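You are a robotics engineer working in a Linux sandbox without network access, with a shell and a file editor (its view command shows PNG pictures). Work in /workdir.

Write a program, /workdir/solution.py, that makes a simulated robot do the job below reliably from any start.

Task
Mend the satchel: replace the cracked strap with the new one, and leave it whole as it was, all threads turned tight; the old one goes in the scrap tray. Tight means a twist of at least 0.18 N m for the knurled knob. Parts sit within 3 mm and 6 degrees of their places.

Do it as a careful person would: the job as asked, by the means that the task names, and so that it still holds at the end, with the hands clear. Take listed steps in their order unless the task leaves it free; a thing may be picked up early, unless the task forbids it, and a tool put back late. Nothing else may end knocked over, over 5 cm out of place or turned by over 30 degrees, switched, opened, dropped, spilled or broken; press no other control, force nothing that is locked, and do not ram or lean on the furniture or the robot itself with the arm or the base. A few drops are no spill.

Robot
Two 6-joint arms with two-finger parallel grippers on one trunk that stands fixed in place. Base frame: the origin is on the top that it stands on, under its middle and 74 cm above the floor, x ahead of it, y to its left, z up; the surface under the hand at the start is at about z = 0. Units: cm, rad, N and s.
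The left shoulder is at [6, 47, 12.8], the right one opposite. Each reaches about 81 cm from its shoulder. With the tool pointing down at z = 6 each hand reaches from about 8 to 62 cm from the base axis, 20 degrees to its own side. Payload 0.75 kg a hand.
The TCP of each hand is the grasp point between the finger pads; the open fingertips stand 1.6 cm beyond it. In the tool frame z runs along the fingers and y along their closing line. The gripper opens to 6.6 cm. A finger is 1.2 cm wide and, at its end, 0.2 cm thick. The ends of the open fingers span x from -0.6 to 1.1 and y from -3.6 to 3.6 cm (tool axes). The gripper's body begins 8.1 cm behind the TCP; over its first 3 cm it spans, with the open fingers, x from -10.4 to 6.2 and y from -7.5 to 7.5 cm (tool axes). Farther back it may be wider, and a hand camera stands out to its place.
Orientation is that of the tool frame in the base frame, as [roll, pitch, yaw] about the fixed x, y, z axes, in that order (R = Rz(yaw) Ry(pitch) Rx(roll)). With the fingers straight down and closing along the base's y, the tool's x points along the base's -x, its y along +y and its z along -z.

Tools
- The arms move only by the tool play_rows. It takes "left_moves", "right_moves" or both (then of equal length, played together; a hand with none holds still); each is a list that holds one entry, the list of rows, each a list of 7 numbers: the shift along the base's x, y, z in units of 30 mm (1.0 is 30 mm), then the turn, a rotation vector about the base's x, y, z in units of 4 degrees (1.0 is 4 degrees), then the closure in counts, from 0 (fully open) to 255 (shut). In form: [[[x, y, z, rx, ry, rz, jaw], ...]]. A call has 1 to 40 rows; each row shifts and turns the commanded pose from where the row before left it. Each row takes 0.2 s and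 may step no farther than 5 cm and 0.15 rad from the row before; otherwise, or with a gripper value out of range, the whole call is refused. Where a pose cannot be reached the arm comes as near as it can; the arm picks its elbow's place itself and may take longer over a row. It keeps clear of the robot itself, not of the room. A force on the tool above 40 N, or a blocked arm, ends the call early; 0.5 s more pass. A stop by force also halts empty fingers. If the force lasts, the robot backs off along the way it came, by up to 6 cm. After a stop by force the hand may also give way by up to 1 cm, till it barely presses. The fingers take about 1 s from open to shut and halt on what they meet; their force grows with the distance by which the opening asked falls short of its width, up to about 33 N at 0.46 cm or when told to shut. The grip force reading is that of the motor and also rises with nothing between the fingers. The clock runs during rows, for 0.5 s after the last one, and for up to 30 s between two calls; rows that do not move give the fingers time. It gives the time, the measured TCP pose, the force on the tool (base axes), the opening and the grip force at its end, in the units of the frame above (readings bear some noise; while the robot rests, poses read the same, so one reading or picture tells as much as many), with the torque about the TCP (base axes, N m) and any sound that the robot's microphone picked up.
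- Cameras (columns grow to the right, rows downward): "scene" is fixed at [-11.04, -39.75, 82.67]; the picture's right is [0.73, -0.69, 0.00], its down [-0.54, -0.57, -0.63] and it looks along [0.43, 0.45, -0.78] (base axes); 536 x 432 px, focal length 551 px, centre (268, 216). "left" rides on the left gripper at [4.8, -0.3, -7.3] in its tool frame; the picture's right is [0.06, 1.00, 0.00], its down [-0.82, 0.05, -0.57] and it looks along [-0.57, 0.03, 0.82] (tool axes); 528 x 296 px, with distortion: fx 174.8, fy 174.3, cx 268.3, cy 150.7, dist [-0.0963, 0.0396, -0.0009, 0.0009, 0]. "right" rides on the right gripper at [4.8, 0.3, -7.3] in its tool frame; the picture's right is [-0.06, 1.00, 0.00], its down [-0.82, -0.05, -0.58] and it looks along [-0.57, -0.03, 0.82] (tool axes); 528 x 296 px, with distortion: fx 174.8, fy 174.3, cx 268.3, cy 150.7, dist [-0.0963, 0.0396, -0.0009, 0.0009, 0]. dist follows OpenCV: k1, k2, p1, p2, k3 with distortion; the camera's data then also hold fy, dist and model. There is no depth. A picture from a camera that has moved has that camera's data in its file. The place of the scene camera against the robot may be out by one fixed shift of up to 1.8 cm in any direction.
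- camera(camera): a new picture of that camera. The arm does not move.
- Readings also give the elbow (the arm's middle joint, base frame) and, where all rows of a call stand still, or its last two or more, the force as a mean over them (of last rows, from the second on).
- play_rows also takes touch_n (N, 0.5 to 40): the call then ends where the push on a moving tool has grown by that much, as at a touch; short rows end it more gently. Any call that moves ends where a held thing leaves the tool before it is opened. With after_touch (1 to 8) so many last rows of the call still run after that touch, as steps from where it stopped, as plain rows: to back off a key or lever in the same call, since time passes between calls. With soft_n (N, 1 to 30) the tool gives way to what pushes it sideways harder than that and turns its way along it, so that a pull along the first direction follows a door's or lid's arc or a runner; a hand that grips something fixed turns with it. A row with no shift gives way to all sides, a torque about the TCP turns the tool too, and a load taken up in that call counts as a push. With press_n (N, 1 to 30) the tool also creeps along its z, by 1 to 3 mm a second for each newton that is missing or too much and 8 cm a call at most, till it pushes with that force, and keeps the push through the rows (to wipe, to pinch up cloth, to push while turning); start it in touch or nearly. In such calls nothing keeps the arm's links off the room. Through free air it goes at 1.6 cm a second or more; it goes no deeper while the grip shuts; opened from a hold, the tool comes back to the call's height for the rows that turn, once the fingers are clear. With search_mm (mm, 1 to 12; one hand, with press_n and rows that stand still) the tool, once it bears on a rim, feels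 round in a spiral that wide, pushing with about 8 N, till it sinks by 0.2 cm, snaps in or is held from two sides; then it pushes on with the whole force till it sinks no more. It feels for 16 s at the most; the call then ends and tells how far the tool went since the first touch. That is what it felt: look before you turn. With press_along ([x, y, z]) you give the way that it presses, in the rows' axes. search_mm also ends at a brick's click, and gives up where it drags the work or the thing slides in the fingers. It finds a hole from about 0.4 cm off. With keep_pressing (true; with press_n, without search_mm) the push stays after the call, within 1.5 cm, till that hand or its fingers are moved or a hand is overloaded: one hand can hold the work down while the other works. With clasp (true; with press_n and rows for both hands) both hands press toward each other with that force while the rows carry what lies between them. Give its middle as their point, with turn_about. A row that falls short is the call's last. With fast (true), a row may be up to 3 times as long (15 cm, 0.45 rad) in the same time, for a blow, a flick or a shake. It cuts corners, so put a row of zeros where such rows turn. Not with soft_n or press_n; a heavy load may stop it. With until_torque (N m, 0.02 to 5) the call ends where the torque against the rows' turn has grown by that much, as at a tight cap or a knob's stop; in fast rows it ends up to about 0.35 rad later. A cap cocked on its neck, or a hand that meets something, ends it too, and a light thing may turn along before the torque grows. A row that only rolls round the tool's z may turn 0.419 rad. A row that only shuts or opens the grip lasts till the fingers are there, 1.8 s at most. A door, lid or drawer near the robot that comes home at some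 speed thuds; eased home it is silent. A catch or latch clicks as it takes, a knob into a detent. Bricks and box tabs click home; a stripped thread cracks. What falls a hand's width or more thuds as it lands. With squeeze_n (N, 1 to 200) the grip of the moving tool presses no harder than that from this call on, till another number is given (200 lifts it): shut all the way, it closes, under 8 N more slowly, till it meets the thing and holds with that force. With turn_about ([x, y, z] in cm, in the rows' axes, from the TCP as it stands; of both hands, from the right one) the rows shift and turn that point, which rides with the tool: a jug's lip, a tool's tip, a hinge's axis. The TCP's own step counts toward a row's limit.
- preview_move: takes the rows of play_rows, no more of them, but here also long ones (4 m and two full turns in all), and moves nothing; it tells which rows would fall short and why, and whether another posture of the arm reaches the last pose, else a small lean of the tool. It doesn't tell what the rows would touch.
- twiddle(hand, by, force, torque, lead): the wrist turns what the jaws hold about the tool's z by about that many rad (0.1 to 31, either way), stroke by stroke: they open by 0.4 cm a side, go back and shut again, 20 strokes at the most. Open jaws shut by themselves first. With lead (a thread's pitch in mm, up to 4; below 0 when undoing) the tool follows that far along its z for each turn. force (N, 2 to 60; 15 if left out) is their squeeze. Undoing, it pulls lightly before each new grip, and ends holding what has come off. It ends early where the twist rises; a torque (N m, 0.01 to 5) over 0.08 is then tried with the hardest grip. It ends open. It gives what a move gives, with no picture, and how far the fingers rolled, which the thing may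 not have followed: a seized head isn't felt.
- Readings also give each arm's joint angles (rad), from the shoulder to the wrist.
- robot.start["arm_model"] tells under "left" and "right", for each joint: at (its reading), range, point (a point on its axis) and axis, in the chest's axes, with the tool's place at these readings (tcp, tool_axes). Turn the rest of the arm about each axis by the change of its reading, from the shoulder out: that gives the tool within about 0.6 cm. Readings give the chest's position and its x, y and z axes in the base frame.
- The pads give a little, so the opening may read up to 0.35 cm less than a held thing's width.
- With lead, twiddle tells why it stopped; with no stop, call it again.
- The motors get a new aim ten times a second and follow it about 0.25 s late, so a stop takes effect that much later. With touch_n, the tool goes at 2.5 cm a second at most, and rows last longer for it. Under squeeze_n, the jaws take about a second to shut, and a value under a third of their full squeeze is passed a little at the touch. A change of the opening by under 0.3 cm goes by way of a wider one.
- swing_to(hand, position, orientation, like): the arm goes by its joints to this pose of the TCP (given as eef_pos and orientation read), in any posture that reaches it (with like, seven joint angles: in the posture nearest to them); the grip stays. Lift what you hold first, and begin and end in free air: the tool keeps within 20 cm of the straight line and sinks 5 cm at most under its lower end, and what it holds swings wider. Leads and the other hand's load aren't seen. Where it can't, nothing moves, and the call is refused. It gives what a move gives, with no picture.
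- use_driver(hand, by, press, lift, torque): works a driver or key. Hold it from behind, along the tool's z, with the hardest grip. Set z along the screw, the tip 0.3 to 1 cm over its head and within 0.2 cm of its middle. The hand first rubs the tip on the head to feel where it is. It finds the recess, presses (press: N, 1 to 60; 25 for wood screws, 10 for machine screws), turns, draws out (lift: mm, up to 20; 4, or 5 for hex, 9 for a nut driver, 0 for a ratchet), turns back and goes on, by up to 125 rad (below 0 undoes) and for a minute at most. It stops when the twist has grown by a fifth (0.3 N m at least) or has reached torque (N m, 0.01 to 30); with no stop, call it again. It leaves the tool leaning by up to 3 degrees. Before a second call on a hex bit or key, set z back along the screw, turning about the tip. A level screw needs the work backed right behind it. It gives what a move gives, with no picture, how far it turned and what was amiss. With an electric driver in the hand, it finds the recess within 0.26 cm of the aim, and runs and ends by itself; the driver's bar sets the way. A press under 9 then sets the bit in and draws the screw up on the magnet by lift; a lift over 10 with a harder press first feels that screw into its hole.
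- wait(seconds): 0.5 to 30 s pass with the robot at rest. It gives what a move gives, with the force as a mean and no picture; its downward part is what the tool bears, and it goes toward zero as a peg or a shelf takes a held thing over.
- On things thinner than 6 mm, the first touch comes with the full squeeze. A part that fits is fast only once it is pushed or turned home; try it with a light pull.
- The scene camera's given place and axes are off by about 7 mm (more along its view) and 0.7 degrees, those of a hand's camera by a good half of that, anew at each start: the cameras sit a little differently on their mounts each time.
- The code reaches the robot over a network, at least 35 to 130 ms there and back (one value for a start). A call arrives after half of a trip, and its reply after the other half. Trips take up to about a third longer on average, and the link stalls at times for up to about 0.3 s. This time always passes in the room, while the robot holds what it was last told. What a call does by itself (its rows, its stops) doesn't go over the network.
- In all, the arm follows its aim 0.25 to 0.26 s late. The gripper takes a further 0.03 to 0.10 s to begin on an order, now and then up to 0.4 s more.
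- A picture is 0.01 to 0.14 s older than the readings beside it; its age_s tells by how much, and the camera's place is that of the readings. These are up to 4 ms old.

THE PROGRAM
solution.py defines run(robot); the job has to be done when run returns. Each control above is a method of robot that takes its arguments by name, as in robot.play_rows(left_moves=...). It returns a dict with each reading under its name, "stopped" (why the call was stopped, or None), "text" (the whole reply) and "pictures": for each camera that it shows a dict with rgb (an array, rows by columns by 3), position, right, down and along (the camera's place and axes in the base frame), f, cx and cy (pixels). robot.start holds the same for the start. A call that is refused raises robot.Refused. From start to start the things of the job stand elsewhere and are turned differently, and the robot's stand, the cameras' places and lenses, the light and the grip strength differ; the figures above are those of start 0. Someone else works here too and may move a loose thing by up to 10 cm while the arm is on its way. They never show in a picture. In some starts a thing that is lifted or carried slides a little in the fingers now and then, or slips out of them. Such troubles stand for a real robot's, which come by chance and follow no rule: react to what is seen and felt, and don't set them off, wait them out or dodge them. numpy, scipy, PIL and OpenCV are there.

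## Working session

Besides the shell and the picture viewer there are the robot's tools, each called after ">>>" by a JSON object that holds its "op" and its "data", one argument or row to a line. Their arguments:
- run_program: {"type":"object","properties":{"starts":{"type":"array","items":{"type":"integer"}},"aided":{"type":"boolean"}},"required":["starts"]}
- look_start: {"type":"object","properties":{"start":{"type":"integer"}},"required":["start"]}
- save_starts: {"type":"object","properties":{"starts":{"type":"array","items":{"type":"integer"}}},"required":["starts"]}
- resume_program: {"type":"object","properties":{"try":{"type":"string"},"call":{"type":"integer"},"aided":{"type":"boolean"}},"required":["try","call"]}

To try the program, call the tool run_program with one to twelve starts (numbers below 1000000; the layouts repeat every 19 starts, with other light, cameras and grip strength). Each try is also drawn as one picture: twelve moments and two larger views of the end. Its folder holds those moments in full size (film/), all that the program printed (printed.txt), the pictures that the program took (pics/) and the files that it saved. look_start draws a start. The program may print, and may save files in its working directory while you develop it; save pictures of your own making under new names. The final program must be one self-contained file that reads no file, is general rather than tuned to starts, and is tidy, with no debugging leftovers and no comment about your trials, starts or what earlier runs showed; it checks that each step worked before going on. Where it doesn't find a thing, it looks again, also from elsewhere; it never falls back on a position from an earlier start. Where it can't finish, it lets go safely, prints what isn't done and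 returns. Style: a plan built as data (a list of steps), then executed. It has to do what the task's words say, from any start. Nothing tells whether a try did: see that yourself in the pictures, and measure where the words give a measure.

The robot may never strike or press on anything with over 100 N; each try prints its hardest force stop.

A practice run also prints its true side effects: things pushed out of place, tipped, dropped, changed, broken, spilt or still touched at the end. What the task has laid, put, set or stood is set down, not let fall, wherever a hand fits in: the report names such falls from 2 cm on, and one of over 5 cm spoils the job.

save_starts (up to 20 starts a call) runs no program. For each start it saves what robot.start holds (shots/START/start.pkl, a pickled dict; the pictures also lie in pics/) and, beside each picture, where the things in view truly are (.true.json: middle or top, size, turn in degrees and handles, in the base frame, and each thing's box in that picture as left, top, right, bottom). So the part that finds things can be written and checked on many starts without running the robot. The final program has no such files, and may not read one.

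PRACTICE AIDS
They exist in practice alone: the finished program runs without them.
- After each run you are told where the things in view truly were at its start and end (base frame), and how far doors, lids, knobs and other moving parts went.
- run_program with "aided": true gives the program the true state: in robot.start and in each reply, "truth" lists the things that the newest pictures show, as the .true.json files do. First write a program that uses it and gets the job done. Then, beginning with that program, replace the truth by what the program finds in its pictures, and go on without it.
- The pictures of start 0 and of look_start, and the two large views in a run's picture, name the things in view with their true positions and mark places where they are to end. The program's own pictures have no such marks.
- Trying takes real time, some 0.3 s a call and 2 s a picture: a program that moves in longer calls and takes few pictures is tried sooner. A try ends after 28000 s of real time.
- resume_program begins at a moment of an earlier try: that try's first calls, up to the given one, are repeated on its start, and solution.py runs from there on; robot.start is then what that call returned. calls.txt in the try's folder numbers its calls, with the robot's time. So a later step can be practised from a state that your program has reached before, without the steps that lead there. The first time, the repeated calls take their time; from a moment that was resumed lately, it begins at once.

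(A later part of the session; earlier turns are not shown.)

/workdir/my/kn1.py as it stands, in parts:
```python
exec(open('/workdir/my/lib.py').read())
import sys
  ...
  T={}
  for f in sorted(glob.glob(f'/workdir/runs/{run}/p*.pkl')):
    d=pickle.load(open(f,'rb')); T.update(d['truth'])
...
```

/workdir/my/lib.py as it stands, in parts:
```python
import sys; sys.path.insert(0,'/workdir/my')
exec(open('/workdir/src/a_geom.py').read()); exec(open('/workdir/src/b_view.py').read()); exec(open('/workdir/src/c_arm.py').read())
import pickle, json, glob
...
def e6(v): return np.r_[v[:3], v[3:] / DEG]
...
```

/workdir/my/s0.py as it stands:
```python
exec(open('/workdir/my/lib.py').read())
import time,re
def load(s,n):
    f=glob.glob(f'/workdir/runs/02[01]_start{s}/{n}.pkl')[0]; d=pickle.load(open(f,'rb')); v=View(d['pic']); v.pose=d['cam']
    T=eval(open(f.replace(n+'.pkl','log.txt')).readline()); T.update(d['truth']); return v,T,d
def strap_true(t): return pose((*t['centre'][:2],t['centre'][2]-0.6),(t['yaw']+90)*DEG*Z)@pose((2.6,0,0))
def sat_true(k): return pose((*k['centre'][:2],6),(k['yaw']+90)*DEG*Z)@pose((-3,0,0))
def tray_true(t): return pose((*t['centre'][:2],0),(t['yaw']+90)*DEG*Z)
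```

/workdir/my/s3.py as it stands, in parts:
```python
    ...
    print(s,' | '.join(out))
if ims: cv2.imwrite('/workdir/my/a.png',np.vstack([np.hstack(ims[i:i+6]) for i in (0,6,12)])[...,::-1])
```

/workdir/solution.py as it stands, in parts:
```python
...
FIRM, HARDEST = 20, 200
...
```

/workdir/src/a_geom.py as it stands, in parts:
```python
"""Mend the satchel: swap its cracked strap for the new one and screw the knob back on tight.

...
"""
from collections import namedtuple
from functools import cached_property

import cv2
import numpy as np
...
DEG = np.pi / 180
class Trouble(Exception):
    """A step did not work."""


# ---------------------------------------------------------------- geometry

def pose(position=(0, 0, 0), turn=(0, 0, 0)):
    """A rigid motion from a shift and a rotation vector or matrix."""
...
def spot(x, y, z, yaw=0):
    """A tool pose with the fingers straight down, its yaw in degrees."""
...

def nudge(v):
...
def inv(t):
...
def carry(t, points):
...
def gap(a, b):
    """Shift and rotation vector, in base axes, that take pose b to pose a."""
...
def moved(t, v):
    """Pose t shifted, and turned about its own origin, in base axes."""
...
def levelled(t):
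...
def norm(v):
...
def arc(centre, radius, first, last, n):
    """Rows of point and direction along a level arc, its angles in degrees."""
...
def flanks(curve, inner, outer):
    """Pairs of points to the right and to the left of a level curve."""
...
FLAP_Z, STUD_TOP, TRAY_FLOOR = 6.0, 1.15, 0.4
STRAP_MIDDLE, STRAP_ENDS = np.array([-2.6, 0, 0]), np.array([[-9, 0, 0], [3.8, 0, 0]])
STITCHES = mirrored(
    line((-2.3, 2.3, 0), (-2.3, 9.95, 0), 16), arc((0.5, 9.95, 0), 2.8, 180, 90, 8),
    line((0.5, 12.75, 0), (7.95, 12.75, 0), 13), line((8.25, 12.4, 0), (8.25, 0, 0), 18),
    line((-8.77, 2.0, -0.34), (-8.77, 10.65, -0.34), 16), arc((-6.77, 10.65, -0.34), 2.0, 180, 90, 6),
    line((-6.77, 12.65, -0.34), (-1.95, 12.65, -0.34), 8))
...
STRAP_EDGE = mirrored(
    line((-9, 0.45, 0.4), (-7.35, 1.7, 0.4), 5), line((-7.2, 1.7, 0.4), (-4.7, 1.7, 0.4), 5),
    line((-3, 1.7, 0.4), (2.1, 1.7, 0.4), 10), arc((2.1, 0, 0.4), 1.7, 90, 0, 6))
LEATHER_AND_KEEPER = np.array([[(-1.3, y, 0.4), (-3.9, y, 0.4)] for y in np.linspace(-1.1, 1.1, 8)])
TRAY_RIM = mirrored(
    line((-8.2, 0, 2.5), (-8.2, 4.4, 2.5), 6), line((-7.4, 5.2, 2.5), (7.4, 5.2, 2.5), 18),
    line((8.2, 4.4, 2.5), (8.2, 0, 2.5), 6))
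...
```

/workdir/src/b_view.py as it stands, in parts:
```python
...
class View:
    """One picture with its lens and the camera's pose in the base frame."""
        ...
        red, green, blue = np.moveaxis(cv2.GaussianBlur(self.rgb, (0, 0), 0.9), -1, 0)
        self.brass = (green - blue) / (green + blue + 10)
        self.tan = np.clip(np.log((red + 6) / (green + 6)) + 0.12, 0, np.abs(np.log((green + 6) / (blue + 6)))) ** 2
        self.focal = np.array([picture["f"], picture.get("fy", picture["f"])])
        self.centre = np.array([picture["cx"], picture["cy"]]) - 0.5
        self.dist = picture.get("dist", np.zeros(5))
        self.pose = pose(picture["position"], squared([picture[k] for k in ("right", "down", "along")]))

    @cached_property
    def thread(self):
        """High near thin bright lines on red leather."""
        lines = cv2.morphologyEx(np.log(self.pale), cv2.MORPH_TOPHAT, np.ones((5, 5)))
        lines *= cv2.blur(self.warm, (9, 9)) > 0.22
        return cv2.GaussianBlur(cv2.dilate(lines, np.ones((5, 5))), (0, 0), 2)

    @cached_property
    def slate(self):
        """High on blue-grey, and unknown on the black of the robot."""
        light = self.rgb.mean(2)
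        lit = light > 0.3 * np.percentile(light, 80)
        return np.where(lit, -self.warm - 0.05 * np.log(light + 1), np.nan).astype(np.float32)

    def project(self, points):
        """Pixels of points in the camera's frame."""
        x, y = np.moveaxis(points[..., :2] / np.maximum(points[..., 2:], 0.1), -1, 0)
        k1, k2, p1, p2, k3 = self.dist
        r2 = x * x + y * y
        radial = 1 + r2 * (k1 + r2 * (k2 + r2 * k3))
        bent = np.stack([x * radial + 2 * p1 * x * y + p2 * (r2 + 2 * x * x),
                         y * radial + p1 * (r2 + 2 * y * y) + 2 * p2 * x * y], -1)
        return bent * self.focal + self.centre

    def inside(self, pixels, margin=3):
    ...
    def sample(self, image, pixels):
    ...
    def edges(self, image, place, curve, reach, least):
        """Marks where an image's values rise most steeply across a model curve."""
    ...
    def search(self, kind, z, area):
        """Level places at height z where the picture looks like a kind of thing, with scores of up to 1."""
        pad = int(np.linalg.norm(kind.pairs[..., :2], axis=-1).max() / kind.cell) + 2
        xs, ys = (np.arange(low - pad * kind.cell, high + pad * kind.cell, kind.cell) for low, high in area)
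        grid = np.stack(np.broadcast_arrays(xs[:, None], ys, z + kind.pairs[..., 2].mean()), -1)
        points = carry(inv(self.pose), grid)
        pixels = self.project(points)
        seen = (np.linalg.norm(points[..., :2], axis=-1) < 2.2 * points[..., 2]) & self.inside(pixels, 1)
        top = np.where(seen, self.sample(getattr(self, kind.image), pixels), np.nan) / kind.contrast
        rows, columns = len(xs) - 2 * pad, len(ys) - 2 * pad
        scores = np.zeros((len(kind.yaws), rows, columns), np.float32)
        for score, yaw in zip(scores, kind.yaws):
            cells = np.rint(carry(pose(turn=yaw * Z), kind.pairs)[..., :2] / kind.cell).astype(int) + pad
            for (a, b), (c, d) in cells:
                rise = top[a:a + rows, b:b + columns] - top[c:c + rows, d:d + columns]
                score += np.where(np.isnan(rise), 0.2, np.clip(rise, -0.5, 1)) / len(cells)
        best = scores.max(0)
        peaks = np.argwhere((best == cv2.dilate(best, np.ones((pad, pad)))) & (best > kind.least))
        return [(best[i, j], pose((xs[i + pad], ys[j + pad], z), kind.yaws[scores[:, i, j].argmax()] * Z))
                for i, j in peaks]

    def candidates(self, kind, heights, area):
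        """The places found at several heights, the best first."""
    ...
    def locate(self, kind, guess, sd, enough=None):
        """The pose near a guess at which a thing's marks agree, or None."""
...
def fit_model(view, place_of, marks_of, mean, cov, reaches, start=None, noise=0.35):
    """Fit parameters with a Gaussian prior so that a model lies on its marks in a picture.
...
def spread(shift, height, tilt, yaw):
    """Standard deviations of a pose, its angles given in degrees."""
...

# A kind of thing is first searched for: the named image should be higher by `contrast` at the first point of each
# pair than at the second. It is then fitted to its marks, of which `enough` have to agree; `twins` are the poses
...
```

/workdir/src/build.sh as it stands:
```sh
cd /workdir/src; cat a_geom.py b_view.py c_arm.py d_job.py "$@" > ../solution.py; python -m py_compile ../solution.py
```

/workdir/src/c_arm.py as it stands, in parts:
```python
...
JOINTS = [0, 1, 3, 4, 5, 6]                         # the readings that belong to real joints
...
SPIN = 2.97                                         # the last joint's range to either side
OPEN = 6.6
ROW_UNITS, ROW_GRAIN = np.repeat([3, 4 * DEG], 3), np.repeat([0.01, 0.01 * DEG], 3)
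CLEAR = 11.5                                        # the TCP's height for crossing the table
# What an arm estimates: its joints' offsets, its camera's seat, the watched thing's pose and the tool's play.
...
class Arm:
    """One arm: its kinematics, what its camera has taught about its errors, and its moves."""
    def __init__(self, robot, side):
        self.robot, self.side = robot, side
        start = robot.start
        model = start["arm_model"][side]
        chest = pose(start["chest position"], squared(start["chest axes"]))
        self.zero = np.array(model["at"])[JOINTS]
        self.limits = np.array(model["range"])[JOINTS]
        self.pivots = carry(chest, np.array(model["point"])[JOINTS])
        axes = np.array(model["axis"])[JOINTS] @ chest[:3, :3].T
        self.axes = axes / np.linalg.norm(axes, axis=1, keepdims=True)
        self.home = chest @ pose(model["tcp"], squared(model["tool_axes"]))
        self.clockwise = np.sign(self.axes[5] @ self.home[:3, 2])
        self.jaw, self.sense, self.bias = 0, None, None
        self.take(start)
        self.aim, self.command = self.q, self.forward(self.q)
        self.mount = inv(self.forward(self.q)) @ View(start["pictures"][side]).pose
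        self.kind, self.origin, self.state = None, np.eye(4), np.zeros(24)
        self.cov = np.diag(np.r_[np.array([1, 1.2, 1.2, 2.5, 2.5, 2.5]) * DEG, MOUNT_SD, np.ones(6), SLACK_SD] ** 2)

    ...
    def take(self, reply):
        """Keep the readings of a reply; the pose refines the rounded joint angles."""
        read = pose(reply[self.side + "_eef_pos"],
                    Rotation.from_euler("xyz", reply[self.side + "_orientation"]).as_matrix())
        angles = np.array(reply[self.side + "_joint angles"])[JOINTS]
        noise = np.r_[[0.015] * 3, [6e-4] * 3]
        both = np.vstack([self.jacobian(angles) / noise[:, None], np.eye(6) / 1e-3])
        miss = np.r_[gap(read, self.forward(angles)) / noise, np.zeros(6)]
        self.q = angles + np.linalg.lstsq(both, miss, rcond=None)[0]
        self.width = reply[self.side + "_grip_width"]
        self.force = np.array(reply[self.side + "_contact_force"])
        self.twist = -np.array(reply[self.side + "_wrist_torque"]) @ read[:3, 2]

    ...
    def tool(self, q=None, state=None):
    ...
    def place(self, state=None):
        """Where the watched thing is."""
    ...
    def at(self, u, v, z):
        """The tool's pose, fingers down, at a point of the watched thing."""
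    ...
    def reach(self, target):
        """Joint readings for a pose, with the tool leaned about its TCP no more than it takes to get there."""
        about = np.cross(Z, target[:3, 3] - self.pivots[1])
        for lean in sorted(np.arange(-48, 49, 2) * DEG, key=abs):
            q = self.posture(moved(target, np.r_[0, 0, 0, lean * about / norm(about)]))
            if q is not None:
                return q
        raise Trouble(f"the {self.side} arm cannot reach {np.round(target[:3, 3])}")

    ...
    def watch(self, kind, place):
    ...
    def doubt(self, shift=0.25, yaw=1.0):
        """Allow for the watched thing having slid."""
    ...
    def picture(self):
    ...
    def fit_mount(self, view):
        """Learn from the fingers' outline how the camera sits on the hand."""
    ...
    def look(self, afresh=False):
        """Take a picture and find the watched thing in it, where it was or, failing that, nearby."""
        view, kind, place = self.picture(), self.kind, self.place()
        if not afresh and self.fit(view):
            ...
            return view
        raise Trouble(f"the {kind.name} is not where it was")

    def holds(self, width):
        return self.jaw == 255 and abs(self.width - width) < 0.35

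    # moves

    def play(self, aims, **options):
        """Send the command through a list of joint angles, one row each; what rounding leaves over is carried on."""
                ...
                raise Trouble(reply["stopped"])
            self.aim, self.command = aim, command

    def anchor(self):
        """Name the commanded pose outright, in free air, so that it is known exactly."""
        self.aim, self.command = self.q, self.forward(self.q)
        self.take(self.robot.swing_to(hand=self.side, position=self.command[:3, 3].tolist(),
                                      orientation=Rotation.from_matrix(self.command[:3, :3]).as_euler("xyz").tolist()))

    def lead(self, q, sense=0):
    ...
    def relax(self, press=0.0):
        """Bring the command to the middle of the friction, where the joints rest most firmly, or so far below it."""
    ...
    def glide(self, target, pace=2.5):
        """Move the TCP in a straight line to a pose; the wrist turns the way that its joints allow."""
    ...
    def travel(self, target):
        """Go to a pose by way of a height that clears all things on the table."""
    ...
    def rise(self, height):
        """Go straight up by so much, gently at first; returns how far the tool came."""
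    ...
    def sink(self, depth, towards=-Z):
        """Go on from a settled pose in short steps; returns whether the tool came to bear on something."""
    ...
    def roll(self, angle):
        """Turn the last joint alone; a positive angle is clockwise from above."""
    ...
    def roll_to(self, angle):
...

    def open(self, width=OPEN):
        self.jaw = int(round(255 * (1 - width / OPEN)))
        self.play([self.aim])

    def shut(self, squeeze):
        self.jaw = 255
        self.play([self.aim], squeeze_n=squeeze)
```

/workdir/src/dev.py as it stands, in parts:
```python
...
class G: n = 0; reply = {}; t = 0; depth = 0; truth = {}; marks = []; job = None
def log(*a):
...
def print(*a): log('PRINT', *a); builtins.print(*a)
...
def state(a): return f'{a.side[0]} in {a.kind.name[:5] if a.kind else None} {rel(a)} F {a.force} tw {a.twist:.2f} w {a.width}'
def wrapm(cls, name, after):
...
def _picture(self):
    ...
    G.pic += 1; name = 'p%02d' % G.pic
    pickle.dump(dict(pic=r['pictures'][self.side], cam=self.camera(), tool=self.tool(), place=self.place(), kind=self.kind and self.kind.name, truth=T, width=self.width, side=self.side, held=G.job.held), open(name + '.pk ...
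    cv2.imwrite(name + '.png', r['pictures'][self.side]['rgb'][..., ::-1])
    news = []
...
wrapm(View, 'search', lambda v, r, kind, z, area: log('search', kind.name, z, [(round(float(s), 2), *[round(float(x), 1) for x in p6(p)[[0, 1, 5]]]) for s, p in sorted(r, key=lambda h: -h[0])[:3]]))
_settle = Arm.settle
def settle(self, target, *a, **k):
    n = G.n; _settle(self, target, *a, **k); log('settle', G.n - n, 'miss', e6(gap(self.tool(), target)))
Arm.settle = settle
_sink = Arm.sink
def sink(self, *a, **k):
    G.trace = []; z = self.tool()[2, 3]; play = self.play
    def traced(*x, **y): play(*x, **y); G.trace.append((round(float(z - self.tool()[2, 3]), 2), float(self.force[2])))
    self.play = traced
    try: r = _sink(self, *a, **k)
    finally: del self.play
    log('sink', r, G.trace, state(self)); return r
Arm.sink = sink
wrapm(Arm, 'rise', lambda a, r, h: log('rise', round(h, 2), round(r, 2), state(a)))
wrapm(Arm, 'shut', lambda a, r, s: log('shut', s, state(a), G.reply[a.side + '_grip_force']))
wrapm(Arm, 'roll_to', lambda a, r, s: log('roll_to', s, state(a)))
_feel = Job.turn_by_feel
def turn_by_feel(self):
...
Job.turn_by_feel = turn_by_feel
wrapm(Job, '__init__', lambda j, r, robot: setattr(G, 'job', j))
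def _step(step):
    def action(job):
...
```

```bash
cd /workdir && cat > my/os1.py <<'EOF'
exec(open('/workdir/my/s0.py').read())
ims=[]
for s in range(19,38):
    v,T,d=load(s,'r2')
    def col(pts,place):
        px=v.project(carry(inv(v.pose)@place,pts)); c=v.sample(v.rgb,px[None])[0]; c=c[v.inside(px)]
        l=np.log(c+6); return np.r_[np.percentile(l[:,0]-l[:,1],[10,50,90]),np.percentile(l[:,1]-l[:,2],[10,50,90]),np.median(c[:,1])]
    g=np.array([(u,w,0.4) for u in np.arange(-7.3,-4.7,0.1) for w in np.arange(-1.4,1.4,0.1)])
    fl=np.array([(u,w,0) for u in np.arange(-7.3,-3,0.2) for w in np.arange(3,9,0.2)])
    tb=np.array([(u,w,-6) for u in np.arange(-7,0,0.3) for w in np.arange(24,28,0.3)])
    print(s,'old',col(g,d['sat']),'flap',col(fl,d['sat'])[[1,4,6]],'table',col(tb,d['sat'])[[1,4,6]])
EOF
python my/os1.py
```

```text
19 old [  0.06   0.14   0.21   0.15   0.25   0.33 157.77] flap [ 0.47  0.28 87.51] table [ -0.09  -0.04 127.84]
20 old [  0.04   0.11   0.18   0.14   0.22   0.29 137.25] flap [ 0.43  0.23 71.98] table [ -0.13  -0.08 116.69]
21 old [  0.1    0.18   0.24   0.24   0.32   0.4  109.94] flap [ 0.48  0.32 64.64] table [  0.03   0.16 174.  ]
22 old [  0.1    0.17   0.23   0.24   0.33   0.4  137.58] flap [ 0.47  0.32 73.94] table [-0.07  0.02 98.53]
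23 old [ 0.13  0.21  0.28  0.23  0.31  0.4  89.85] flap [ 0.51  0.3  62.99] table [  0.05   0.11 203.12]
24 old [  0.05   0.13   0.19   0.2    0.29   0.38 120.96] flap [ 0.45  0.29 64.49] table [-0.12 -0.03 99.  ]
25 old [  0.05   0.12   0.19   0.22   0.3    0.38 124.67] flap [ 0.44  0.29 64.9 ] table [-0.09  0.01 60.01]
26 old [  0.14   0.23   0.29   0.26   0.33   0.41 118.29] flap [ 0.54  0.33 63.94] table [ 0.03  0.13 48.51]
27 old [  0.05   0.11   0.18   0.18   0.24   0.32 111.11] flap [ 0.41  0.23 65.73] table [ -0.03   0.1  178.39]
28 old [  0.07   0.16   0.25   0.22   0.34   0.43 154.99] flap [ 0.51  0.36 71.34] table [-0.05  0.05 99.76]
29 old [  0.09   0.2    0.27   0.25   0.37   0.44 149.87] flap [ 0.52  0.38 96.37] table [  0.     0.09 254.47]
30 old [  0.15   0.23   0.3    0.25   0.31   0.38 136.39] flap [ 0.55  0.32 72.84] table [ 0.1   0.18 82.95]
31 old [  0.14   0.23   0.3    0.27   0.35   0.43 121.65] flap [ 0.54  0.34 60.43] table [  0.09   0.19 145.67]
32 old [  0.15   0.26   0.33   0.29   0.38   0.47 104.85] flap [ 0.57  0.35 79.41] table [  0.12   0.18 220.09]
33 old [  0.12   0.21   0.27   0.25   0.33   0.39 114.9 ] flap [ 0.5   0.31 80.82] table [  0.     0.13 253.75]
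34 old [ 0.13  0.19  0.25  0.25  0.32  0.41 76.98] flap [ 0.49  0.31 68.94] table [  0.03   0.16 218.25]
35 old [  0.12   0.24   0.31   0.31   0.41   0.49 141.67] flap [ 0.58  0.41 81.08] table [  0.     0.08 135.97]
36 old [  0.11   0.19   0.26   0.25   0.32   0.39 117.27] flap [ 0.49  0.32 70.42] table [-0.04  0.01 96.91]
37 old [  0.13   0.2    0.27   0.25   0.32   0.4  113.5 ] flap [ 0.53  0.32 60.38] table [  0.07   0.17 139.83]
```

```bash
cd /workdir/src && python - <<'EOF'
a=open('a_geom.py').read()
a=a.replace('''    """A step did not work."""
''','''    """A step did not work."""


class Missing(Trouble):
    """A thing is not where it was looked for, or out of reach there."""
''')
open('a_geom.py','w').write(a)

b=open('b_view.py').read()
b=b.replace('''    def project(self, points):''','''    @cached_property
    def tint(self):
        """Colour without brightness."""
        return np.diff(np.log(cv2.GaussianBlur(self.rgb, (0, 0), 1.5) + 6))

    def project(self, points):''')
b=b.replace("self.sample(getattr(self, kind.image), pixels)","self.sample(kind.image(self), pixels)")
i=b.index('# A kind of thing is first')
b=b[:i]+'''# A kind of thing is first searched for: its image should be higher by `contrast` at the first point of each pair
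# than at the second. It is then fitted to its marks, of which `enough` have to agree; `twins` are the poses that the
# search may take for the true one.
Kind = namedtuple("Kind", "name image pairs contrast yaws cell least marks enough sd twins", defaults=[[np.eye(4)]])
SATCHEL = Kind("satchel", attrgetter("thread"), flanks(STITCHES[::2], 0, -2.2), 0.3, np.arange(-88, 89, 4) * DEG,
               0.5, 0.3, satchel_marks, 35, spread(2, 0.02, 0.1, 6))
TRAY = Kind("scrap tray", attrgetter("slate"), flanks(TRAY_RIM, 1.1, 1.7), 0.09, np.arange(-90, 90, 6) * DEG,
            0.6, 0.45, tray_marks, 24, spread(2, 0.3, 1, 6))
KNOB = Kind("knob", attrgetter("brass"), flanks(arc((0, 0, 0.7), 1.3, 360, 0, 16), 0.5, 0.6), 0.22, [0],
            0.2, 0.8, knob_marks, 16, spread(0.6, 0.02, 0.1, 0.1))
NEW_STRAP = Kind("new strap", attrgetter("tan"), np.vstack([flanks(STRAP_EDGE, 0.6, 0.7), LEATHER_AND_KEEPER]), 0.15,
                 np.arange(0, 360, 8) * DEG, 0.4, 0.55, strap_marks, 28, spread(1.2, 0.7, 8, 6),
                 [np.eye(4), pose(2 * STRAP_MIDDLE, np.pi * Z)])


def cracked_strap(view, place):
    """The kind of the cracked strap, known by the colour that it has in a picture at this place."""
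    leather = view.project(carry(inv(view.pose) @ place, NEW_STRAP.pairs[:, 0]))
    colour = np.median(view.sample(view.tint, leather[view.inside(leather)]), 0)

    def likeness(view):
        return np.exp(-np.square((view.tint - colour) / 0.17).sum(2))

    def marks(view, place, reach):
        return view.edges(likeness(view), place, STRAP_EDGE, reach, 0.15)

    return NEW_STRAP._replace(name="cracked strap", image=likeness, contrast=0.45, marks=marks, enough=22)
'''
open('b_view.py','w').write(b)
a=open('a_geom.py').read()
a=a.replace("from functools import cached_property\n","from functools import cached_property\nfrom operator import attrgetter\n")
open('a_geom.py','w').write(a)
EOF
cat > ../my/os2.py <<'EOF'
exec(open('/workdir/my/lib.py').read())
import sys
def true_pose(t): return pose((*t['centre'][:2],t['centre'][2]-0.6),(t['yaw']+90)*DEG*Z)@pose((2.6,0,0))
ims=[]
for run in sys.argv[1:]:
  T={}; K=None
  for f in sorted(glob.glob(f'/workdir/runs/{run}/p*.pkl')):
    d=pickle.load(open(f,'rb')); T.update(d['truth'])
    if d['side']!='left': continue
    v=View(d['pic']); v.pose=d['cam']
    if K is None:
        if d['kind']=='satchel' and d['width']<5.5: K=cracked_strap(v,d['place'])
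        else: continue
    t=true_pose(T['cracked strap'])
    hits=sorted([h for z in (t[2,3],) for h in v.search(K,z,((10,50),(-14,44)))],key=lambda h:-h[0])
    out=[]
    for s,p in hits[:3]:
      for tw in K.twins:
        g=p@tw; base=inv(v.pose)@g
        fv,_,m=fit_model(v,lambda w:base@nudge(w),K.marks,np.zeros(6),np.diag(K.sd**2),(14,8,5,3,3))
        out.append(f'{s:.2f}/{len(m)} {e6(gap(g@nudge(fv),t)).round(1)}')
    print(f[-18:-4],*out)
    ims.append(np.hstack([d['pic']['rgb'][...,::-1],np.repeat((K.image(v)*255).astype(np.uint8)[...,None],3,2)]))
cv2.imwrite('/workdir/my/a.png',np.vstack([np.hstack(ims[i:i+2]) for i in range(0,len(ims)-1,2)]))
EOF
cd .. && python my/os2.py 026_start14 026_start5; python my/kn1.py 026_start14 | awk 'NR%2==1' | cut -c1-150
```

```text
26_start14/p19 0.95/49 [-0.5  0.1  0.2 -1.6  0.7  3.6] 0.95/34 [  -4.9   -1.5    0.3   -1.4   -2.7 -176.2] 0.67/31 [  -5.4   -1.7    0.4    3.5   -8.1 -176. ] 0.67/49 [-0.5  0.1  0.2 -1.7  0.7  3.6] 0.57/24 [  -2.9    7.6    0.3   -2.1    7.7 -128.4] 0.57/22 [-1.4 11.6  1.4 13.  15.3 49. ]
26_start14/p20 0.99/41 [-0.4  0.   0.   0.2  0.5  3.5] 0.99/34 [  -4.9   -1.6    0.1   -1.4    1.9 -176.5] 0.69/30 [  -5.2   -1.8    0.2    2.5  -15.7 -176. ] 0.69/40 [-0.4  0.   0.1  0.2  0.6  3.5]
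26_start14/p21 1.00/52 [-0.5  0.3 -0.2  1.6  0.   3.1] 1.00/40 [  -5.2   -1.2   -0.2    0.9    6.4 -176.8]
026_start5/p22 0.98/51 [-0.4  0.2  0.1 -1.9  1.5 -0.5] 0.98/34 [ -5.2  -0.1   0.3   2.1   3.6 179.5]
026_start5/p23 0.96/41 [-0.3  0.4 -0.4 -0.8 -0.6 -0.4] 0.96/21 [ -5.3   0.6  -0.4  -0.9   7.6 179. ] 0.67/23 [ -6.5   0.6  -0.4   8.6  -5.2 178.8] 0.67/21 [-1.2  0.4 -0.8 -0.5  5.7 -0.8]
026_start5/p24 1.00/52 [-0.4  0.6 -0.8 -1.2 -2.  -1.6] 1.00/39 [ -5.3   0.8  -0.7  -0.3 -10.9 178. ]
26_start14/p04 r tool [-2. -0. 12.] knob [-0.  -0.   0.4] 1.00/34 (-0.23,-0.47)
26_start14/p06 r tool [-0. -0.  4.] knob [-0.  -0.   0.4] 1.00/30 (0.00,-0.08)
26_start14/p08 r tool [-0. -0.  3.] knob [-0.  -0.   0.5] 1.00/23 (0.02,0.00)
26_start14/p10 r tool [-0. -0.  3.] knob [-0.   0.   0.7] 1.00/31 (-0.00,-0.11)
26_start14/p12 r tool [-0. -0.  3.] knob [0.1 0.  0.9] 1.00/30 (-0.10,-0.06)
26_start14/p14 r tool [-0. -4.  6.] knob [ 2.5 -6.   0. ] 1.00/24 (0.02,0.04)
26_start14/p18 l tool [-2.  0.  6.] knob [ 2.5 -6.   0. ] 0.86/10 (0.74,0.90)
26_start14/p22 r tool [ -3. -27.  13.] knob [ 2.5 -6.   0. ] 0.96/28 (0.09,0.00)
26_start14/p27 r tool [-4.  0.  4.] knob [ 2.5 -6.   0. ] 0.89/11 (-4.47,4.77)
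26_start14/p29 r tool [-3. -0.  5.] knob [ 2.5 -6.   0. ]
26_start14/p34 r tool [-0. -0.  3.] knob [-0.   0.   0.8] 1.00/12 (-0.15,-0.14)
26_start14/p36 r tool [-0.  0.  3.] knob [-0.   0.   0.7] 0.99/15 (-0.01,-0.06)
26_start14/p38 r tool [-0. -0.  3.] knob [-0.   0.   0.5] 0.97/7 (0.07,-0.04)
26_start14/p40 r tool [-3.  0.  5.] knob [0.1 0.  0.4] 0.94/24 (-0.11,-0.04)
```

View /workdir/my/a.png

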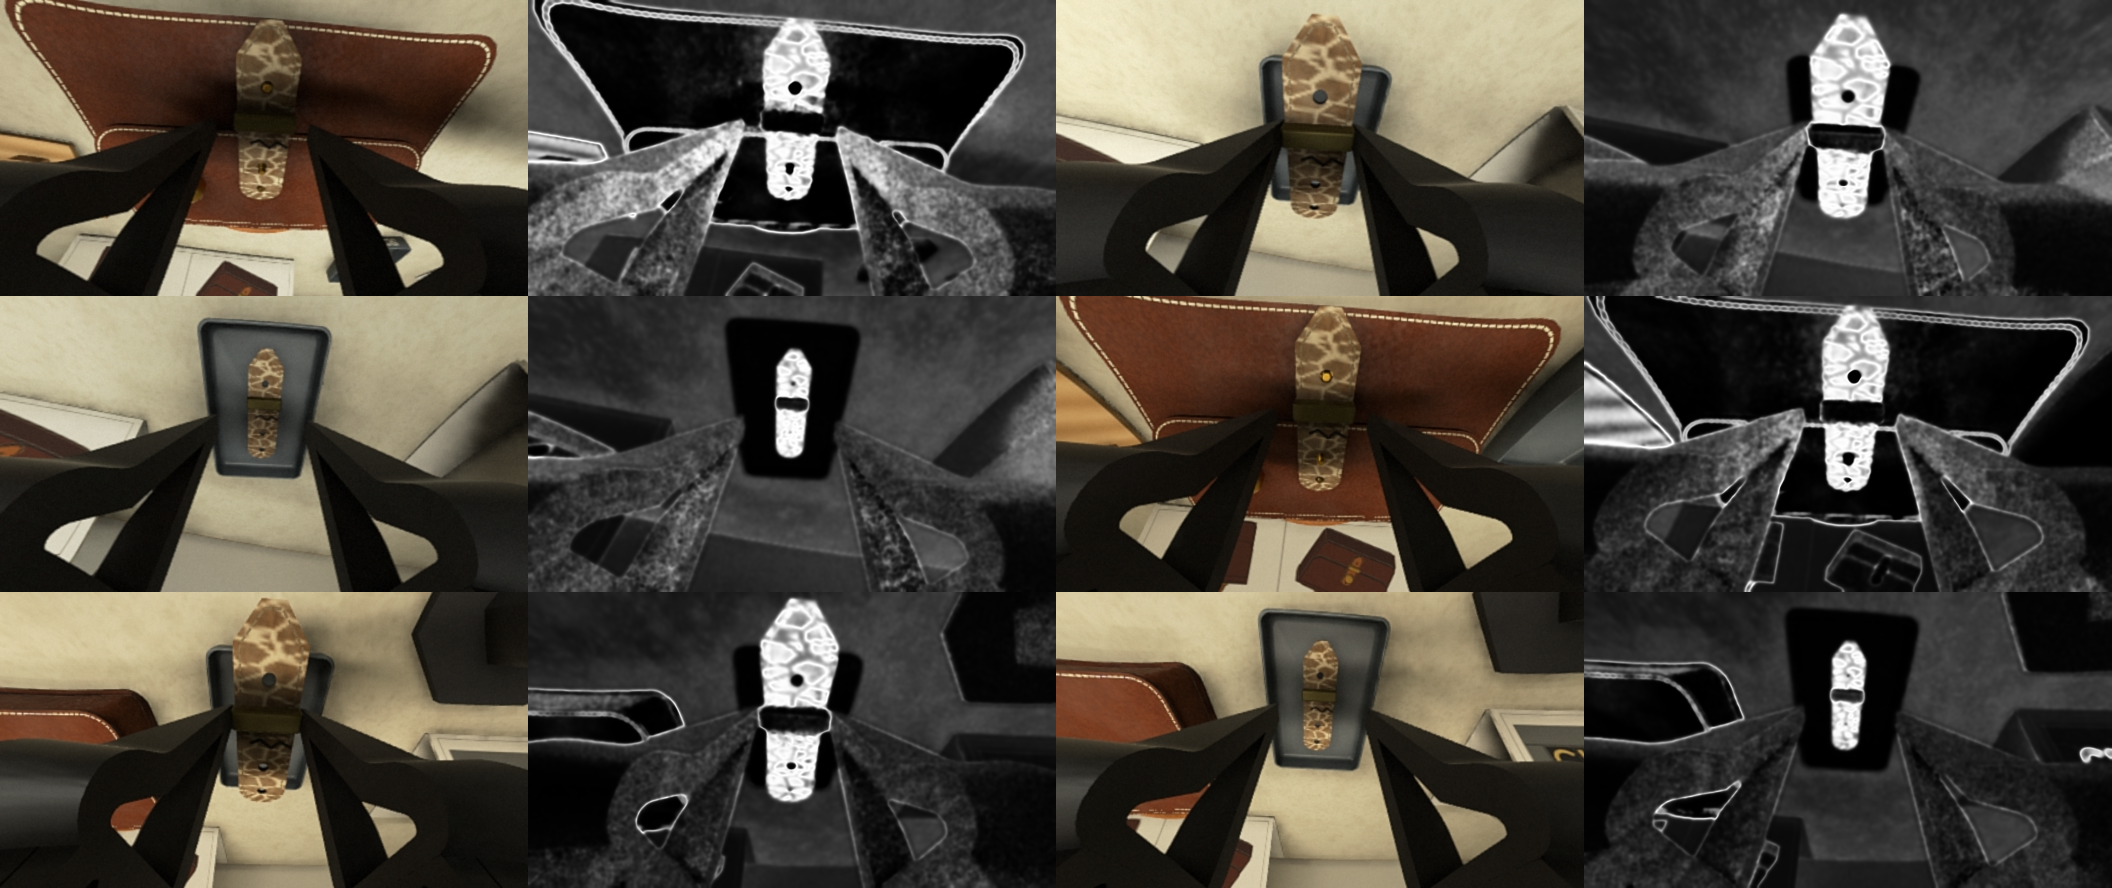

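```bash
cd /workdir/src && python - <<'EOF'
b=open('b_view.py').read()
b=b.replace('contrast=0.45, marks=marks, enough=22)','contrast=0.45, least=0.7, marks=marks, enough=33)')
open('b_view.py','w').write(b)
c=open('c_arm.py').read()
c=c.replace('raise Trouble(f"the {self.side} arm cannot reach {np.round','raise Missing(f"the {self.side} arm cannot reach {np.round')
c=c.replace('raise Trouble(f"the {kind.name} is not where it was")','raise Missing(f"the {kind.name} is not where it was")')
c=c.replace("self.jaw, self.sense, self.bias = 0, None, None","self.jaw, self.held, self.sense, self.bias = 0, None, None, None")
c=c.replace('''        angles = np.array(reply[self.side + "_joint angles"])[JOINTS]
''','''        self.readings = list(reply[self.side + "_joint angles"])
        angles = np.array(self.readings)[JOINTS]
''')
c=c.replace('''    def holds(self, width):
        return self.jaw == 255 and abs(self.width - width) < 0.35

''','''    def against(self):
        """Where the TCP is in the watched thing's frame."""
        return (inv(self.place()) @ self.tool())[:3, 3]

''')
c=c.replace('''            self.aim, self.command = aim, command
''','''            self.aim, self.command = aim, command
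            if self.held is not None and self.width < EMPTY:
                raise Trouble("the load has slipped out of the fingers")
''')
c=c.replace('''        self.take(self.robot.swing_to(hand=self.side, position=self.command[:3, 3].tolist(),
                                      orientation=Rotation.from_matrix(self.command[:3, :3]).as_euler("xyz").tolist()))
''','''        angles = Rotation.from_matrix(self.command[:3, :3]).as_euler("xyz")
        self.take(self.robot.swing_to(hand=self.side, position=self.command[:3, 3].tolist(),
                                      orientation=angles.tolist(), like=self.readings))
''')
c=c.replace("OPEN = 6.6\n","OPEN, EMPTY = 6.6, 1.5                              # the grip's width when open; under which it holds nothing\n")
i=c.index('    def open(self')
c=c[:i]+'''    def open(self, width=OPEN):
        self.jaw, self.held = int(round(255 * (1 - min(width / OPEN, 1)))), None
        self.play([self.aim])

    def grip(self, width, squeeze=FIRM):
        """Shut the fingers on a thing of a known width."""
        self.jaw = 255
        self.play([self.aim], squeeze_n=squeeze)
        if abs(self.width - width) > 0.35:
            raise Trouble(f"the fingers shut at {self.width} cm, not at {width} cm")

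    def held_back(self):
        """Pull up a little; returns whether what is gripped stays where it is."""
        if self.rise(0.45) > 0.12 and self.force[2] > -6:
            return False
        self.relax()
        return True
'''
c=c.replace("CLEAR = 11.5 ","FIRM, HARDEST = 20, 200                             # squeezes\nCLEAR = 11.5 ")
open('c_arm.py','w').write(c)
EOF
cat > d_job.py <<'EOF'


# ---------------------------------------------------------------- the job

KNOB_WIDTH, STRAP_WIDTH = 2.5, 3.5                  # what the grip reads on them
KNOB_TIGHT, KNOB_FREE = 0.4, 1.04                   # its underside over the flap, screwed home and just off its thread
KNOB_GRIP = 1.68                                    # the TCP over the knob's underside
DEEPEST = 2.2                                       # the TCP over the flap with the fingertips just clear of a strap
STROKE = 2.95                                       # the wrist's travel to either side
LEAD = 0.1 * STROKE / np.pi                         # how far one stroke takes the knob
SNUG, TIGHT, ENOUGH = 0.1, 0.29, 0.22               # N m beyond the wrist's idle twist
ASIDE = np.array([2.5, -6, 0])                      # a free spot on the flap
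# Where the TCP grips a strap (along it, over its underside) and how high will do if the fingers land on something.
STRAP_GRIPS = [(-3.55, 1.8, 2.45), (-5.9, 1.62, 1.8), (-3.55, 1.8, 2.75)]
STRAP_PLAY = np.array([0.3, 0.1, 0.3, 2 * DEG, 4 * DEG, 2 * DEG])
KNOB_PLAY = np.array([0.2, 0.03, 0.05, 1e-3, 1e-3, 1e-3])
TABLE = ((8, 52), (-46, 46))
PARKS = {"right": [spot(33, -31, 20), spot(28, -26, 16), spot(30, -12, 18, -45)],
         "left": [spot(33, 31, 20), spot(28, 26, 16), spot(30, 12, 18, 45)]}
SATCHEL_VIEWS = {"right": [spot(22, -8, 22), spot(30, -14, 22), spot(30, -4, 24)],
                 "left": [spot(22, 8, 22), spot(30, 14, 22), spot(30, 4, 24)]}
LEFT_VIEWS = [spot(24, 22, 21), spot(30, 10, 21, 90), spot(22, 6, 22), spot(36, 24, 22), spot(30, 30, 22, -45)]
RIGHT_VIEWS = [spot(25, -28, 19), spot(30, -18, 20, -90), spot(22, -8, 22), spot(36, -30, 19), spot(18, -22, 19, -45)]
KNOB_VIEWS = [(0, -4, 6), (-3, 0, 10), (-6, -8, 10), (2, -12, 10), (2, 4, 10), (-10, 0, 12)]


def set_down(arm, target):
    """Lower what is held until it rests, at about a pose of the tool, and let go."""
    arm.glide(moved(target, 1.0 * Z))
    if not arm.sink(3):
        raise Trouble("nothing bears the load")
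    arm.relax()
    arm.open(arm.width + 1.2)
    arm.rise(3)


def pick_strap(arm):
    """Grip the watched strap by its keeper or, where something stands in the fingers' way, by its leather."""
    arm.open(4.4)
    for along, height, highest in STRAP_GRIPS:
        arm.glide(arm.at(along, 0, 4.6))
        arm.look()
        down = -arm.place()[:3, 2]
        arm.settle(arm.at(along, 0, 3.6), 0.08, down)
        arm.sink(arm.against()[2] - height, down)
        if arm.against()[2] < highest:
            arm.relax()
            arm.grip(STRAP_WIDTH)
            arm.held = inv(spot(*arm.against() * [1, 0, 1]))
            arm.rise(1.8)
            return
    raise Trouble(f"the fingers do not get down beside the {arm.kind.name}")


class Job:
    """The steps of the job, and what is known about its things."""

    def __init__(self, robot):
        self.arms = {side: Arm(robot, side) for side in PARKS}
        self.arm = self.satchel = self.tray = self.cracked = None
        self.knob_height, self.idle_twists = KNOB_TIGHT, []

    def use(self, side):
        """Work with one arm, the other out of its way."""
        if self.arm is not self.arms[side]:
            if self.arm:
                self.park()
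            self.arm = self.arms[side]
            self.arm.anchor()

    def park(self):
        self.arm.travel(PARKS[self.arm.side][0])

    def back_off(self):
        """After a trouble, let go of all but a load, and rise clear."""
        arm = self.arm
        if arm.width < EMPTY:
            arm.held = None
        elif arm.held is None and arm.jaw == 255:
            arm.open(arm.width + 1.2)
        arm.rise(max(CLEAR - arm.tool()[2, 3], 2))
        if arm.held is None:
            arm.open()
        arm.anchor()

    def give_up(self):
        """Put down what is carried, right where it is, and clear the hand."""
        if self.arm.held is not None:
            self.arm.sink(CLEAR + 10)
            self.arm.open(self.arm.width + 1.2)
            self.arm.rise(3)
        self.park()

    # finding things

    def rests_there(self, place):
        """Whether a place's height is that of what lies under it, the satchel or the table."""
        u, v, z = carry(inv(self.satchel) @ place, STRAP_MIDDLE)
        inside = min(u + 9.2, 8.6 - u, 13.1 - abs(v))
        return inside > -2.5 if z > -FLAP_Z / 2 else inside < 2.5

    def find(self, kind, known, viewpoints, heights, looks):
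        """Find a thing, where it was last seen or else from one viewpoint after another, and look ever closer."""
        arm = self.arm

        def guesses():
            if known is not None:
                yield known
            for viewpoint in viewpoints:
                arm.travel(viewpoint)
                found = arm.picture().candidates(kind, heights, TABLE)
                yield from [place for place in found if len(heights) == 1 or self.rests_there(place)][:2]

        for guess in guesses():
            try:
                arm.watch(kind, guess)
                for i, look in enumerate(looks):
                    arm.travel(levelled(arm.place()) @ spot(*look))
                    arm.look(afresh=i < 2)
                return arm.place()
            except Missing:
                continue
        raise Missing(f"the {kind.name} is not to be found")

    def find_satchel(self):
        looks = [(-2, 0, 11), (-2, 0, 6)] if self.arm.held is None else [(-2, 0, 7)]
        self.satchel = self.find(SATCHEL, self.satchel, SATCHEL_VIEWS[self.arm.side], [FLAP_Z], looks)

    def find_tray(self):
        self.tray = self.find(TRAY, self.tray, LEFT_VIEWS, [-1], [(0, -0.5, 12.5, 90)])

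    def find_strap(self, kind, viewpoints):
        self.find(kind, None, viewpoints, [0.5, FLAP_Z], [(-2, 0, 11.5), (-2, 0, 8)])

    def knob_in(self, view, guess):
        """The knob near a guess, standing on the stud, the strap, the flap or the table; or None."""
        eye, satchel = view.pose[:3, 3], self.arm.place()
        for height in (KNOB_FREE, KNOB_TIGHT, 0, -FLAP_Z):
            share = (eye[2] - satchel[2, 3] - height - 0.7) / (eye[2] - guess[2, 3] - 0.7)
            place = pose(eye + share * (guess[:3, 3] + 0.7 * Z - eye) - 0.7 * Z, satchel[:3, :3])
            u, v, _ = carry(inv(satchel), place[:3, 3])
            on_strap, on_flap = abs(v) < 1.9 and abs(u + 2.6) < 6.6, abs(v) < 13.3 and abs(u + 0.3) < 9.1
            if {KNOB_FREE: np.hypot(u, v) < 0.7, KNOB_TIGHT: on_strap, 0: on_flap}.get(height, True):
                return view.locate(KNOB, place, KNOB.sd)

    def find_knob(self):
        arm = self.arm
        for look in KNOB_VIEWS:
            arm.travel(arm.at(*look))
            view = arm.look()
            for guess in view.candidates(KNOB, [FLAP_Z, 0], TABLE)[:6]:
                knob = self.knob_in(view, guess)
                if knob is not None:
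                    return knob
        raise Missing("the knob is not to be found")

    # the knob

    def ready_hand(self):
        for park in PARKS[self.arm.side]:
            self.arm.glide(park)
            if self.arm.fit_mount(self.arm.picture()):
                return
        raise Trouble("the camera does not show the fingers")

    def approach_stud(self):
        self.find_satchel()
        self.arm.open(4.0)
        self.arm.glide(self.arm.at(0, 0, 4.5))
        self.arm.look()

    def grip_on_stud(self, height, wound, squeeze):
        """Look, come down round the knob on its stud, wind the wrist up and shut the fingers."""
        arm = self.arm
        arm.roll_to(arm.reach(arm.at(0, 0, height))[5] * arm.clockwise)
        arm.glide(arm.at(0, 0, height + 0.5))
        arm.doubt()
        arm.look()
        self.satchel = arm.place()
        arm.settle(arm.at(0, 0, height))
        arm.relax()
        arm.roll_to(wound)
        arm.grip(KNOB_WIDTH, squeeze)

    def lift_knob(self, underside):
        """Lift the gripped knob from the height at which it stands, unless its thread holds it."""
        arm = self.arm
        held = inv(spot(0, 0, arm.tool()[2, 3] - underside))
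        if arm.held_back():
            return False
        arm.held = held
        arm.rise(1.2)
        return True

    def unscrew_knob(self):
        arm = self.arm
        self.approach_stud()
        for _ in range(14):
            height = max(self.knob_height + KNOB_GRIP - LEAD, DEEPEST)
            self.grip_on_stud(height, STROKE, HARDEST if self.knob_height == KNOB_TIGHT else FIRM)
            arm.roll_to(-STROKE)
            self.knob_height = min(self.knob_height + LEAD, KNOB_FREE)
            if self.knob_height == KNOB_FREE and not arm.held_back():
                arm.held = inv(spot(0, 0, KNOB_GRIP))
                return
            arm.open(4.0)
        raise Trouble("the knob does not come off")

    def take_knob(self):
        """Pinch the knob from two sides, which centres it on the wrist's axis, and lift it."""
        arm = self.arm
        if arm.held is not None:
            return
        self.find_satchel()
        knob = self.find_knob()
        arm.open(4.2)
        arm.travel(knob @ spot(0, 0, 4.5))
        arm.glide(knob @ spot(0, 0, 3.6))
        knob = self.knob_in(arm.picture(), knob)
        if knob is None:
            raise Missing("the knob is not where it was")
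        arm.settle(knob @ spot(0, 0, KNOB_GRIP + 0.8))
        arm.sink(0.8)
        arm.relax()
        arm.roll(-np.pi / 2)
        arm.grip(KNOB_WIDTH)
        arm.open(3.6)
        arm.roll(np.pi / 2)
        arm.grip(KNOB_WIDTH)
        if not self.lift_knob(knob[2, 3]):
            raise Trouble("the knob is on its thread")

    def held_over(self, u, v, z):
        """The tool's pose that puts its load at a point of the watched thing."""
        return self.arm.place() @ pose((u, v, z)) @ inv(self.arm.held)

    def held_height(self):
        return (inv(self.arm.place()) @ self.arm.tool() @ self.arm.held)[2, 3]

    def carry_knob(self, u, v):
        arm = self.arm
        arm.rise(max(1.9 - self.held_height(), 0.5))
        arm.glide(self.held_over(u, v, 1.9))
        arm.doubt()
        return arm.look()

    def set_knob_aside(self):
        arm = self.arm
        if arm.held is None or self.held_height() > 4:
            self.take_knob()
        self.carry_knob(0, -3)
        arm.glide(self.held_over(*ASIDE[:2], 1.9))
        set_down(arm, self.held_over(*ASIDE))
        if norm(carry(inv(arm.place()), self.find_knob()[:3, 3]) - ASIDE) > 2:
            raise Trouble("the knob is not where it was set down")

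    def start_knob(self):
        """Seat the knob with a turn backward, give it two strokes, and try it with a light pull."""
        arm = self.arm
        view = self.carry_knob(0, 0)
        seen = view.locate(KNOB, arm.tool() @ arm.held, KNOB_PLAY, 8)
        if seen is not None and norm(gap(seen, arm.tool() @ arm.held)[:3]) > 0.3:
            arm.held = inv(arm.tool()) @ seen
        arm.settle(self.held_over(0, 0, 1.6), 0.04)
        arm.sink(1.6)
        arm.held = None
        for angle in (-STROKE, STROKE):
            arm.relax(press=0.2)
            arm.roll_to(angle)
        arm.open(4.0)
        self.grip_on_stud(DEEPEST + LEAD, -STROKE, FIRM)
        arm.relax(press=0.15)
        arm.roll_to(STROKE)
        if self.lift_knob(arm.place()[2, 3] + KNOB_FREE):
            raise Trouble("the knob has not taken on its thread")
        arm.open(4.0)

    def feel_twist(self, snug):
        """Turn clockwise in short steps, and in finer ones once snug; returns the greatest twist that was held."""
        arm, idle = self.arm, self.idle_twists
        while not snug and arm.aim[5] * arm.clockwise < STROKE - 0.7:
            arm.roll(0.2)
            snug = len(idle) > 4 and arm.twist - np.median(idle) > SNUG
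            idle.append(arm.twist)
        twists, greatest = [arm.twist], 0
        while snug and greatest < TIGHT and len(twists) < 13 and twists[-1] > max(twists) - 0.08:
            arm.roll(0.04)
            twists.append(arm.twist)
            greatest = max(greatest, np.mean(twists[-2:]) - np.median(idle))
        return greatest

    def tighten_knob(self):
        arm, twists = self.arm, [0]
        if norm(arm.against()) > 4:
            self.approach_stud()
        while twists[-1] < TIGHT and sum(twist > ENOUGH for twist in twists) < 3:
            if len(twists) > 14:
                raise Trouble("the knob does not come tight")
            self.grip_on_stud(DEEPEST + LEAD, -STROKE, HARDEST)
            twists.append(self.feel_twist(snug=twists[-1] > SNUG))
            arm.open(4.0)
        arm.rise(3)

    # the straps

    def take_cracked_strap(self):
        arm = self.arm
        if arm.held is not None:
            return
        if self.cracked:
            self.find_strap(self.cracked, LEFT_VIEWS)
        else:
            self.find_satchel()
            self.cracked = cracked_strap(arm.look(), arm.place())
        pick_strap(arm)

    def scrap_cracked_strap(self):
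        arm = self.arm
        self.find_tray()
        goal = np.array([0, 0, TRAY_FLOOR]) - STRAP_MIDDLE
        arm.glide(self.held_over(*goal + 7 * Z))
        self.measure_held(arm.picture(), self.cracked)
        arm.glide(self.held_over(*goal + 3.5 * Z))
        set_down(arm, self.held_over(*goal))
        arm.glide(arm.at(-3, 0, 12))
        strap = arm.look().locate(self.cracked, arm.place() @ pose(goal), self.cracked.sd)
        if strap is None or (np.abs(carry(inv(arm.place()) @ strap, STRAP_ENDS)) > [8.4, 5, 2]).any():
            raise Trouble("the cracked strap does not lie in the tray")

    def take_new_strap(self):
        if self.arm.held is None:
            self.arm.open()
            self.find_strap(NEW_STRAP, RIGHT_VIEWS)
            pick_strap(self.arm)

    def measure_held(self, view, kind):
        """See how a strap sits in the fingers."""
        place = view.locate(kind, self.arm.tool() @ self.arm.held, STRAP_PLAY)
        if place is None:
            raise Trouble(f"the {kind.name} has moved in the fingers")
        self.arm.held = inv(self.arm.tool()) @ place

    def fit_new_strap(self):
        arm = self.arm
        self.find_satchel()
        for _ in range(5):
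            for height in (2.4, 1.8):
                arm.glide(self.held_over(0, 0, height))
                self.measure_held(arm.look(), NEW_STRAP)
            arm.settle(self.held_over(0, 0, 1.5), 0.04)
            arm.sink(2.2)
            if self.held_height() < 0.25:
                arm.relax()
                arm.open(5.0)
                arm.rise(2.5)
                return self.check_strap()
            arm.rise(2.4 - self.held_height())
            arm.doubt()
        raise Trouble("the new strap does not go over its pegs")

    def check_strap(self):
        arm = self.arm
        arm.glide(arm.at(-3, 0, 5))
        arm.doubt()
        strap = arm.look().locate(NEW_STRAP, arm.place(), STRAP_PLAY)
        self.satchel = arm.place()
        if strap is None or np.abs(carry(inv(self.satchel) @ strap, STRAP_ENDS) - STRAP_ENDS).max() > 0.4:
            raise Trouble("the new strap does not lie in its place")


# A step that fails is tried again, from so many steps back.
Step = namedtuple("Step", "what side action back", defaults=[0])
PLAN = [
    Step("ready the right hand", "right", Job.ready_hand),
    Step("ready the left hand", "left", Job.ready_hand),
    Step("find the scrap tray", "left", Job.find_tray),
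    Step("unscrew the knob", "right", Job.unscrew_knob),
    Step("set the knob aside", "right", Job.set_knob_aside),
    Step("take off the cracked strap", "left", Job.take_cracked_strap),
    Step("lay the cracked strap in the scrap tray", "left", Job.scrap_cracked_strap, 1),
    Step("pick up the new strap", "right", Job.take_new_strap),
    Step("fit the new strap", "right", Job.fit_new_strap, 1),
    Step("pick up the knob", "right", Job.take_knob),
    Step("start the knob on its thread", "right", Job.start_knob, 1),
    Step("turn the knob tight", "right", Job.tighten_knob),
    Step("check the new strap", "right", Job.check_strap),
    Step("clear the hand", "right", Job.park),
]
TRIES = 5


def run(robot):
    job, index, failures = Job(robot), 0, [0] * len(PLAN)
    while index < len(PLAN):
        step = PLAN[index]
        try:
            job.use(step.side)
            step.action(job)
            index += 1
        except (Trouble, robot.Refused) as trouble:
            print(f"Could not {step.what}: {trouble}.")
            failures[index] += 1
            with suppress(Trouble, robot.Refused):
                job.back_off()
            if failures[index] == TRIES:
                with suppress(Trouble, robot.Refused):
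                    job.give_up()
                print("Not done:", "; ".join(step.what for step in PLAN[index:]) + ".")
                return
            index -= step.back
    print("The satchel is mended.")
EOF
python - <<'EOF'
a=open('a_geom.py').read()
a=a.replace("from collections import namedtuple\n","from collections import namedtuple\nfrom contextlib import suppress\n")
open('a_geom.py','w').write(a)
d=open('dev.py').read()
d=d.replace("held=G.job.held","held=self.held")
d=d.replace("wrapm(Arm, 'shut', lambda a, r, s: log('shut', s, state(a), G.reply[a.side + '_grip_force']))","wrapm(Arm, 'grip', lambda a, r, *s: log('grip', s, state(a), G.reply[a.side + '_grip_force']))")
i=d.index('_settle = Arm.settle'); j=d.index('_sink = Arm.sink')
d=d[:i]+'''_settle = Arm.settle
def settle(self, target, *a, **k):
    tr = []; play = self.play
    def traced(*x, **y): play(*x, **y); tr.append(str(np.round(gap(self.tool(), target)[:3] * 100).astype(int)).replace('  ', ' '))
    self.play = traced
    try: _settle(self, target, *a, **k)
    finally: del self.play
    log('settle', len(tr), *tr, e6(gap(self.tool(), target))[3:])
Arm.settle = settle
'''+d[j:]
i=d.index('_feel = Job.turn_by_feel'); j=d.index("wrapm(Job, '__init__'")
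d=d[:i]+'''_feel = Job.feel_twist
def feel_twist(self, snug):
    a = self.arm; roll = a.roll; tr = []
    def traced(x): roll(x); tr.append(('' if x > 0.1 else '.') + str(int(round(a.twist * 100))))
    a.roll = traced
    try: r = _feel(self, snug)
    finally: del a.roll
    log('feel', round(r, 2), 'idle', round(np.median(self.idle_twists), 3), ' '.join(tr), state(a)); return r
Job.feel_twist = feel_twist
'''+d[j:]
d=d.replace("G.trace.append((round(float(z - self.tool()[2, 3]), 2), float(self.force[2])))","G.trace.append('%.2f/%.0f' % (z - self.tool()[2, 3], self.force[2]))").replace("log('sink', r, G.trace,","log('sink', r, *G.trace,")
d=d.replace("wrapm(Arm, 'roll_to', lambda a, r, s: log('roll_to', s, state(a)))","wrapm(Arm, 'roll_to', lambda a, r, s: a.jaw == 255 and log('roll_to', s, state(a)))")
open('dev.py','w').write(d)
EOF
sh build.sh dev.py
```

```text
(no output)
```

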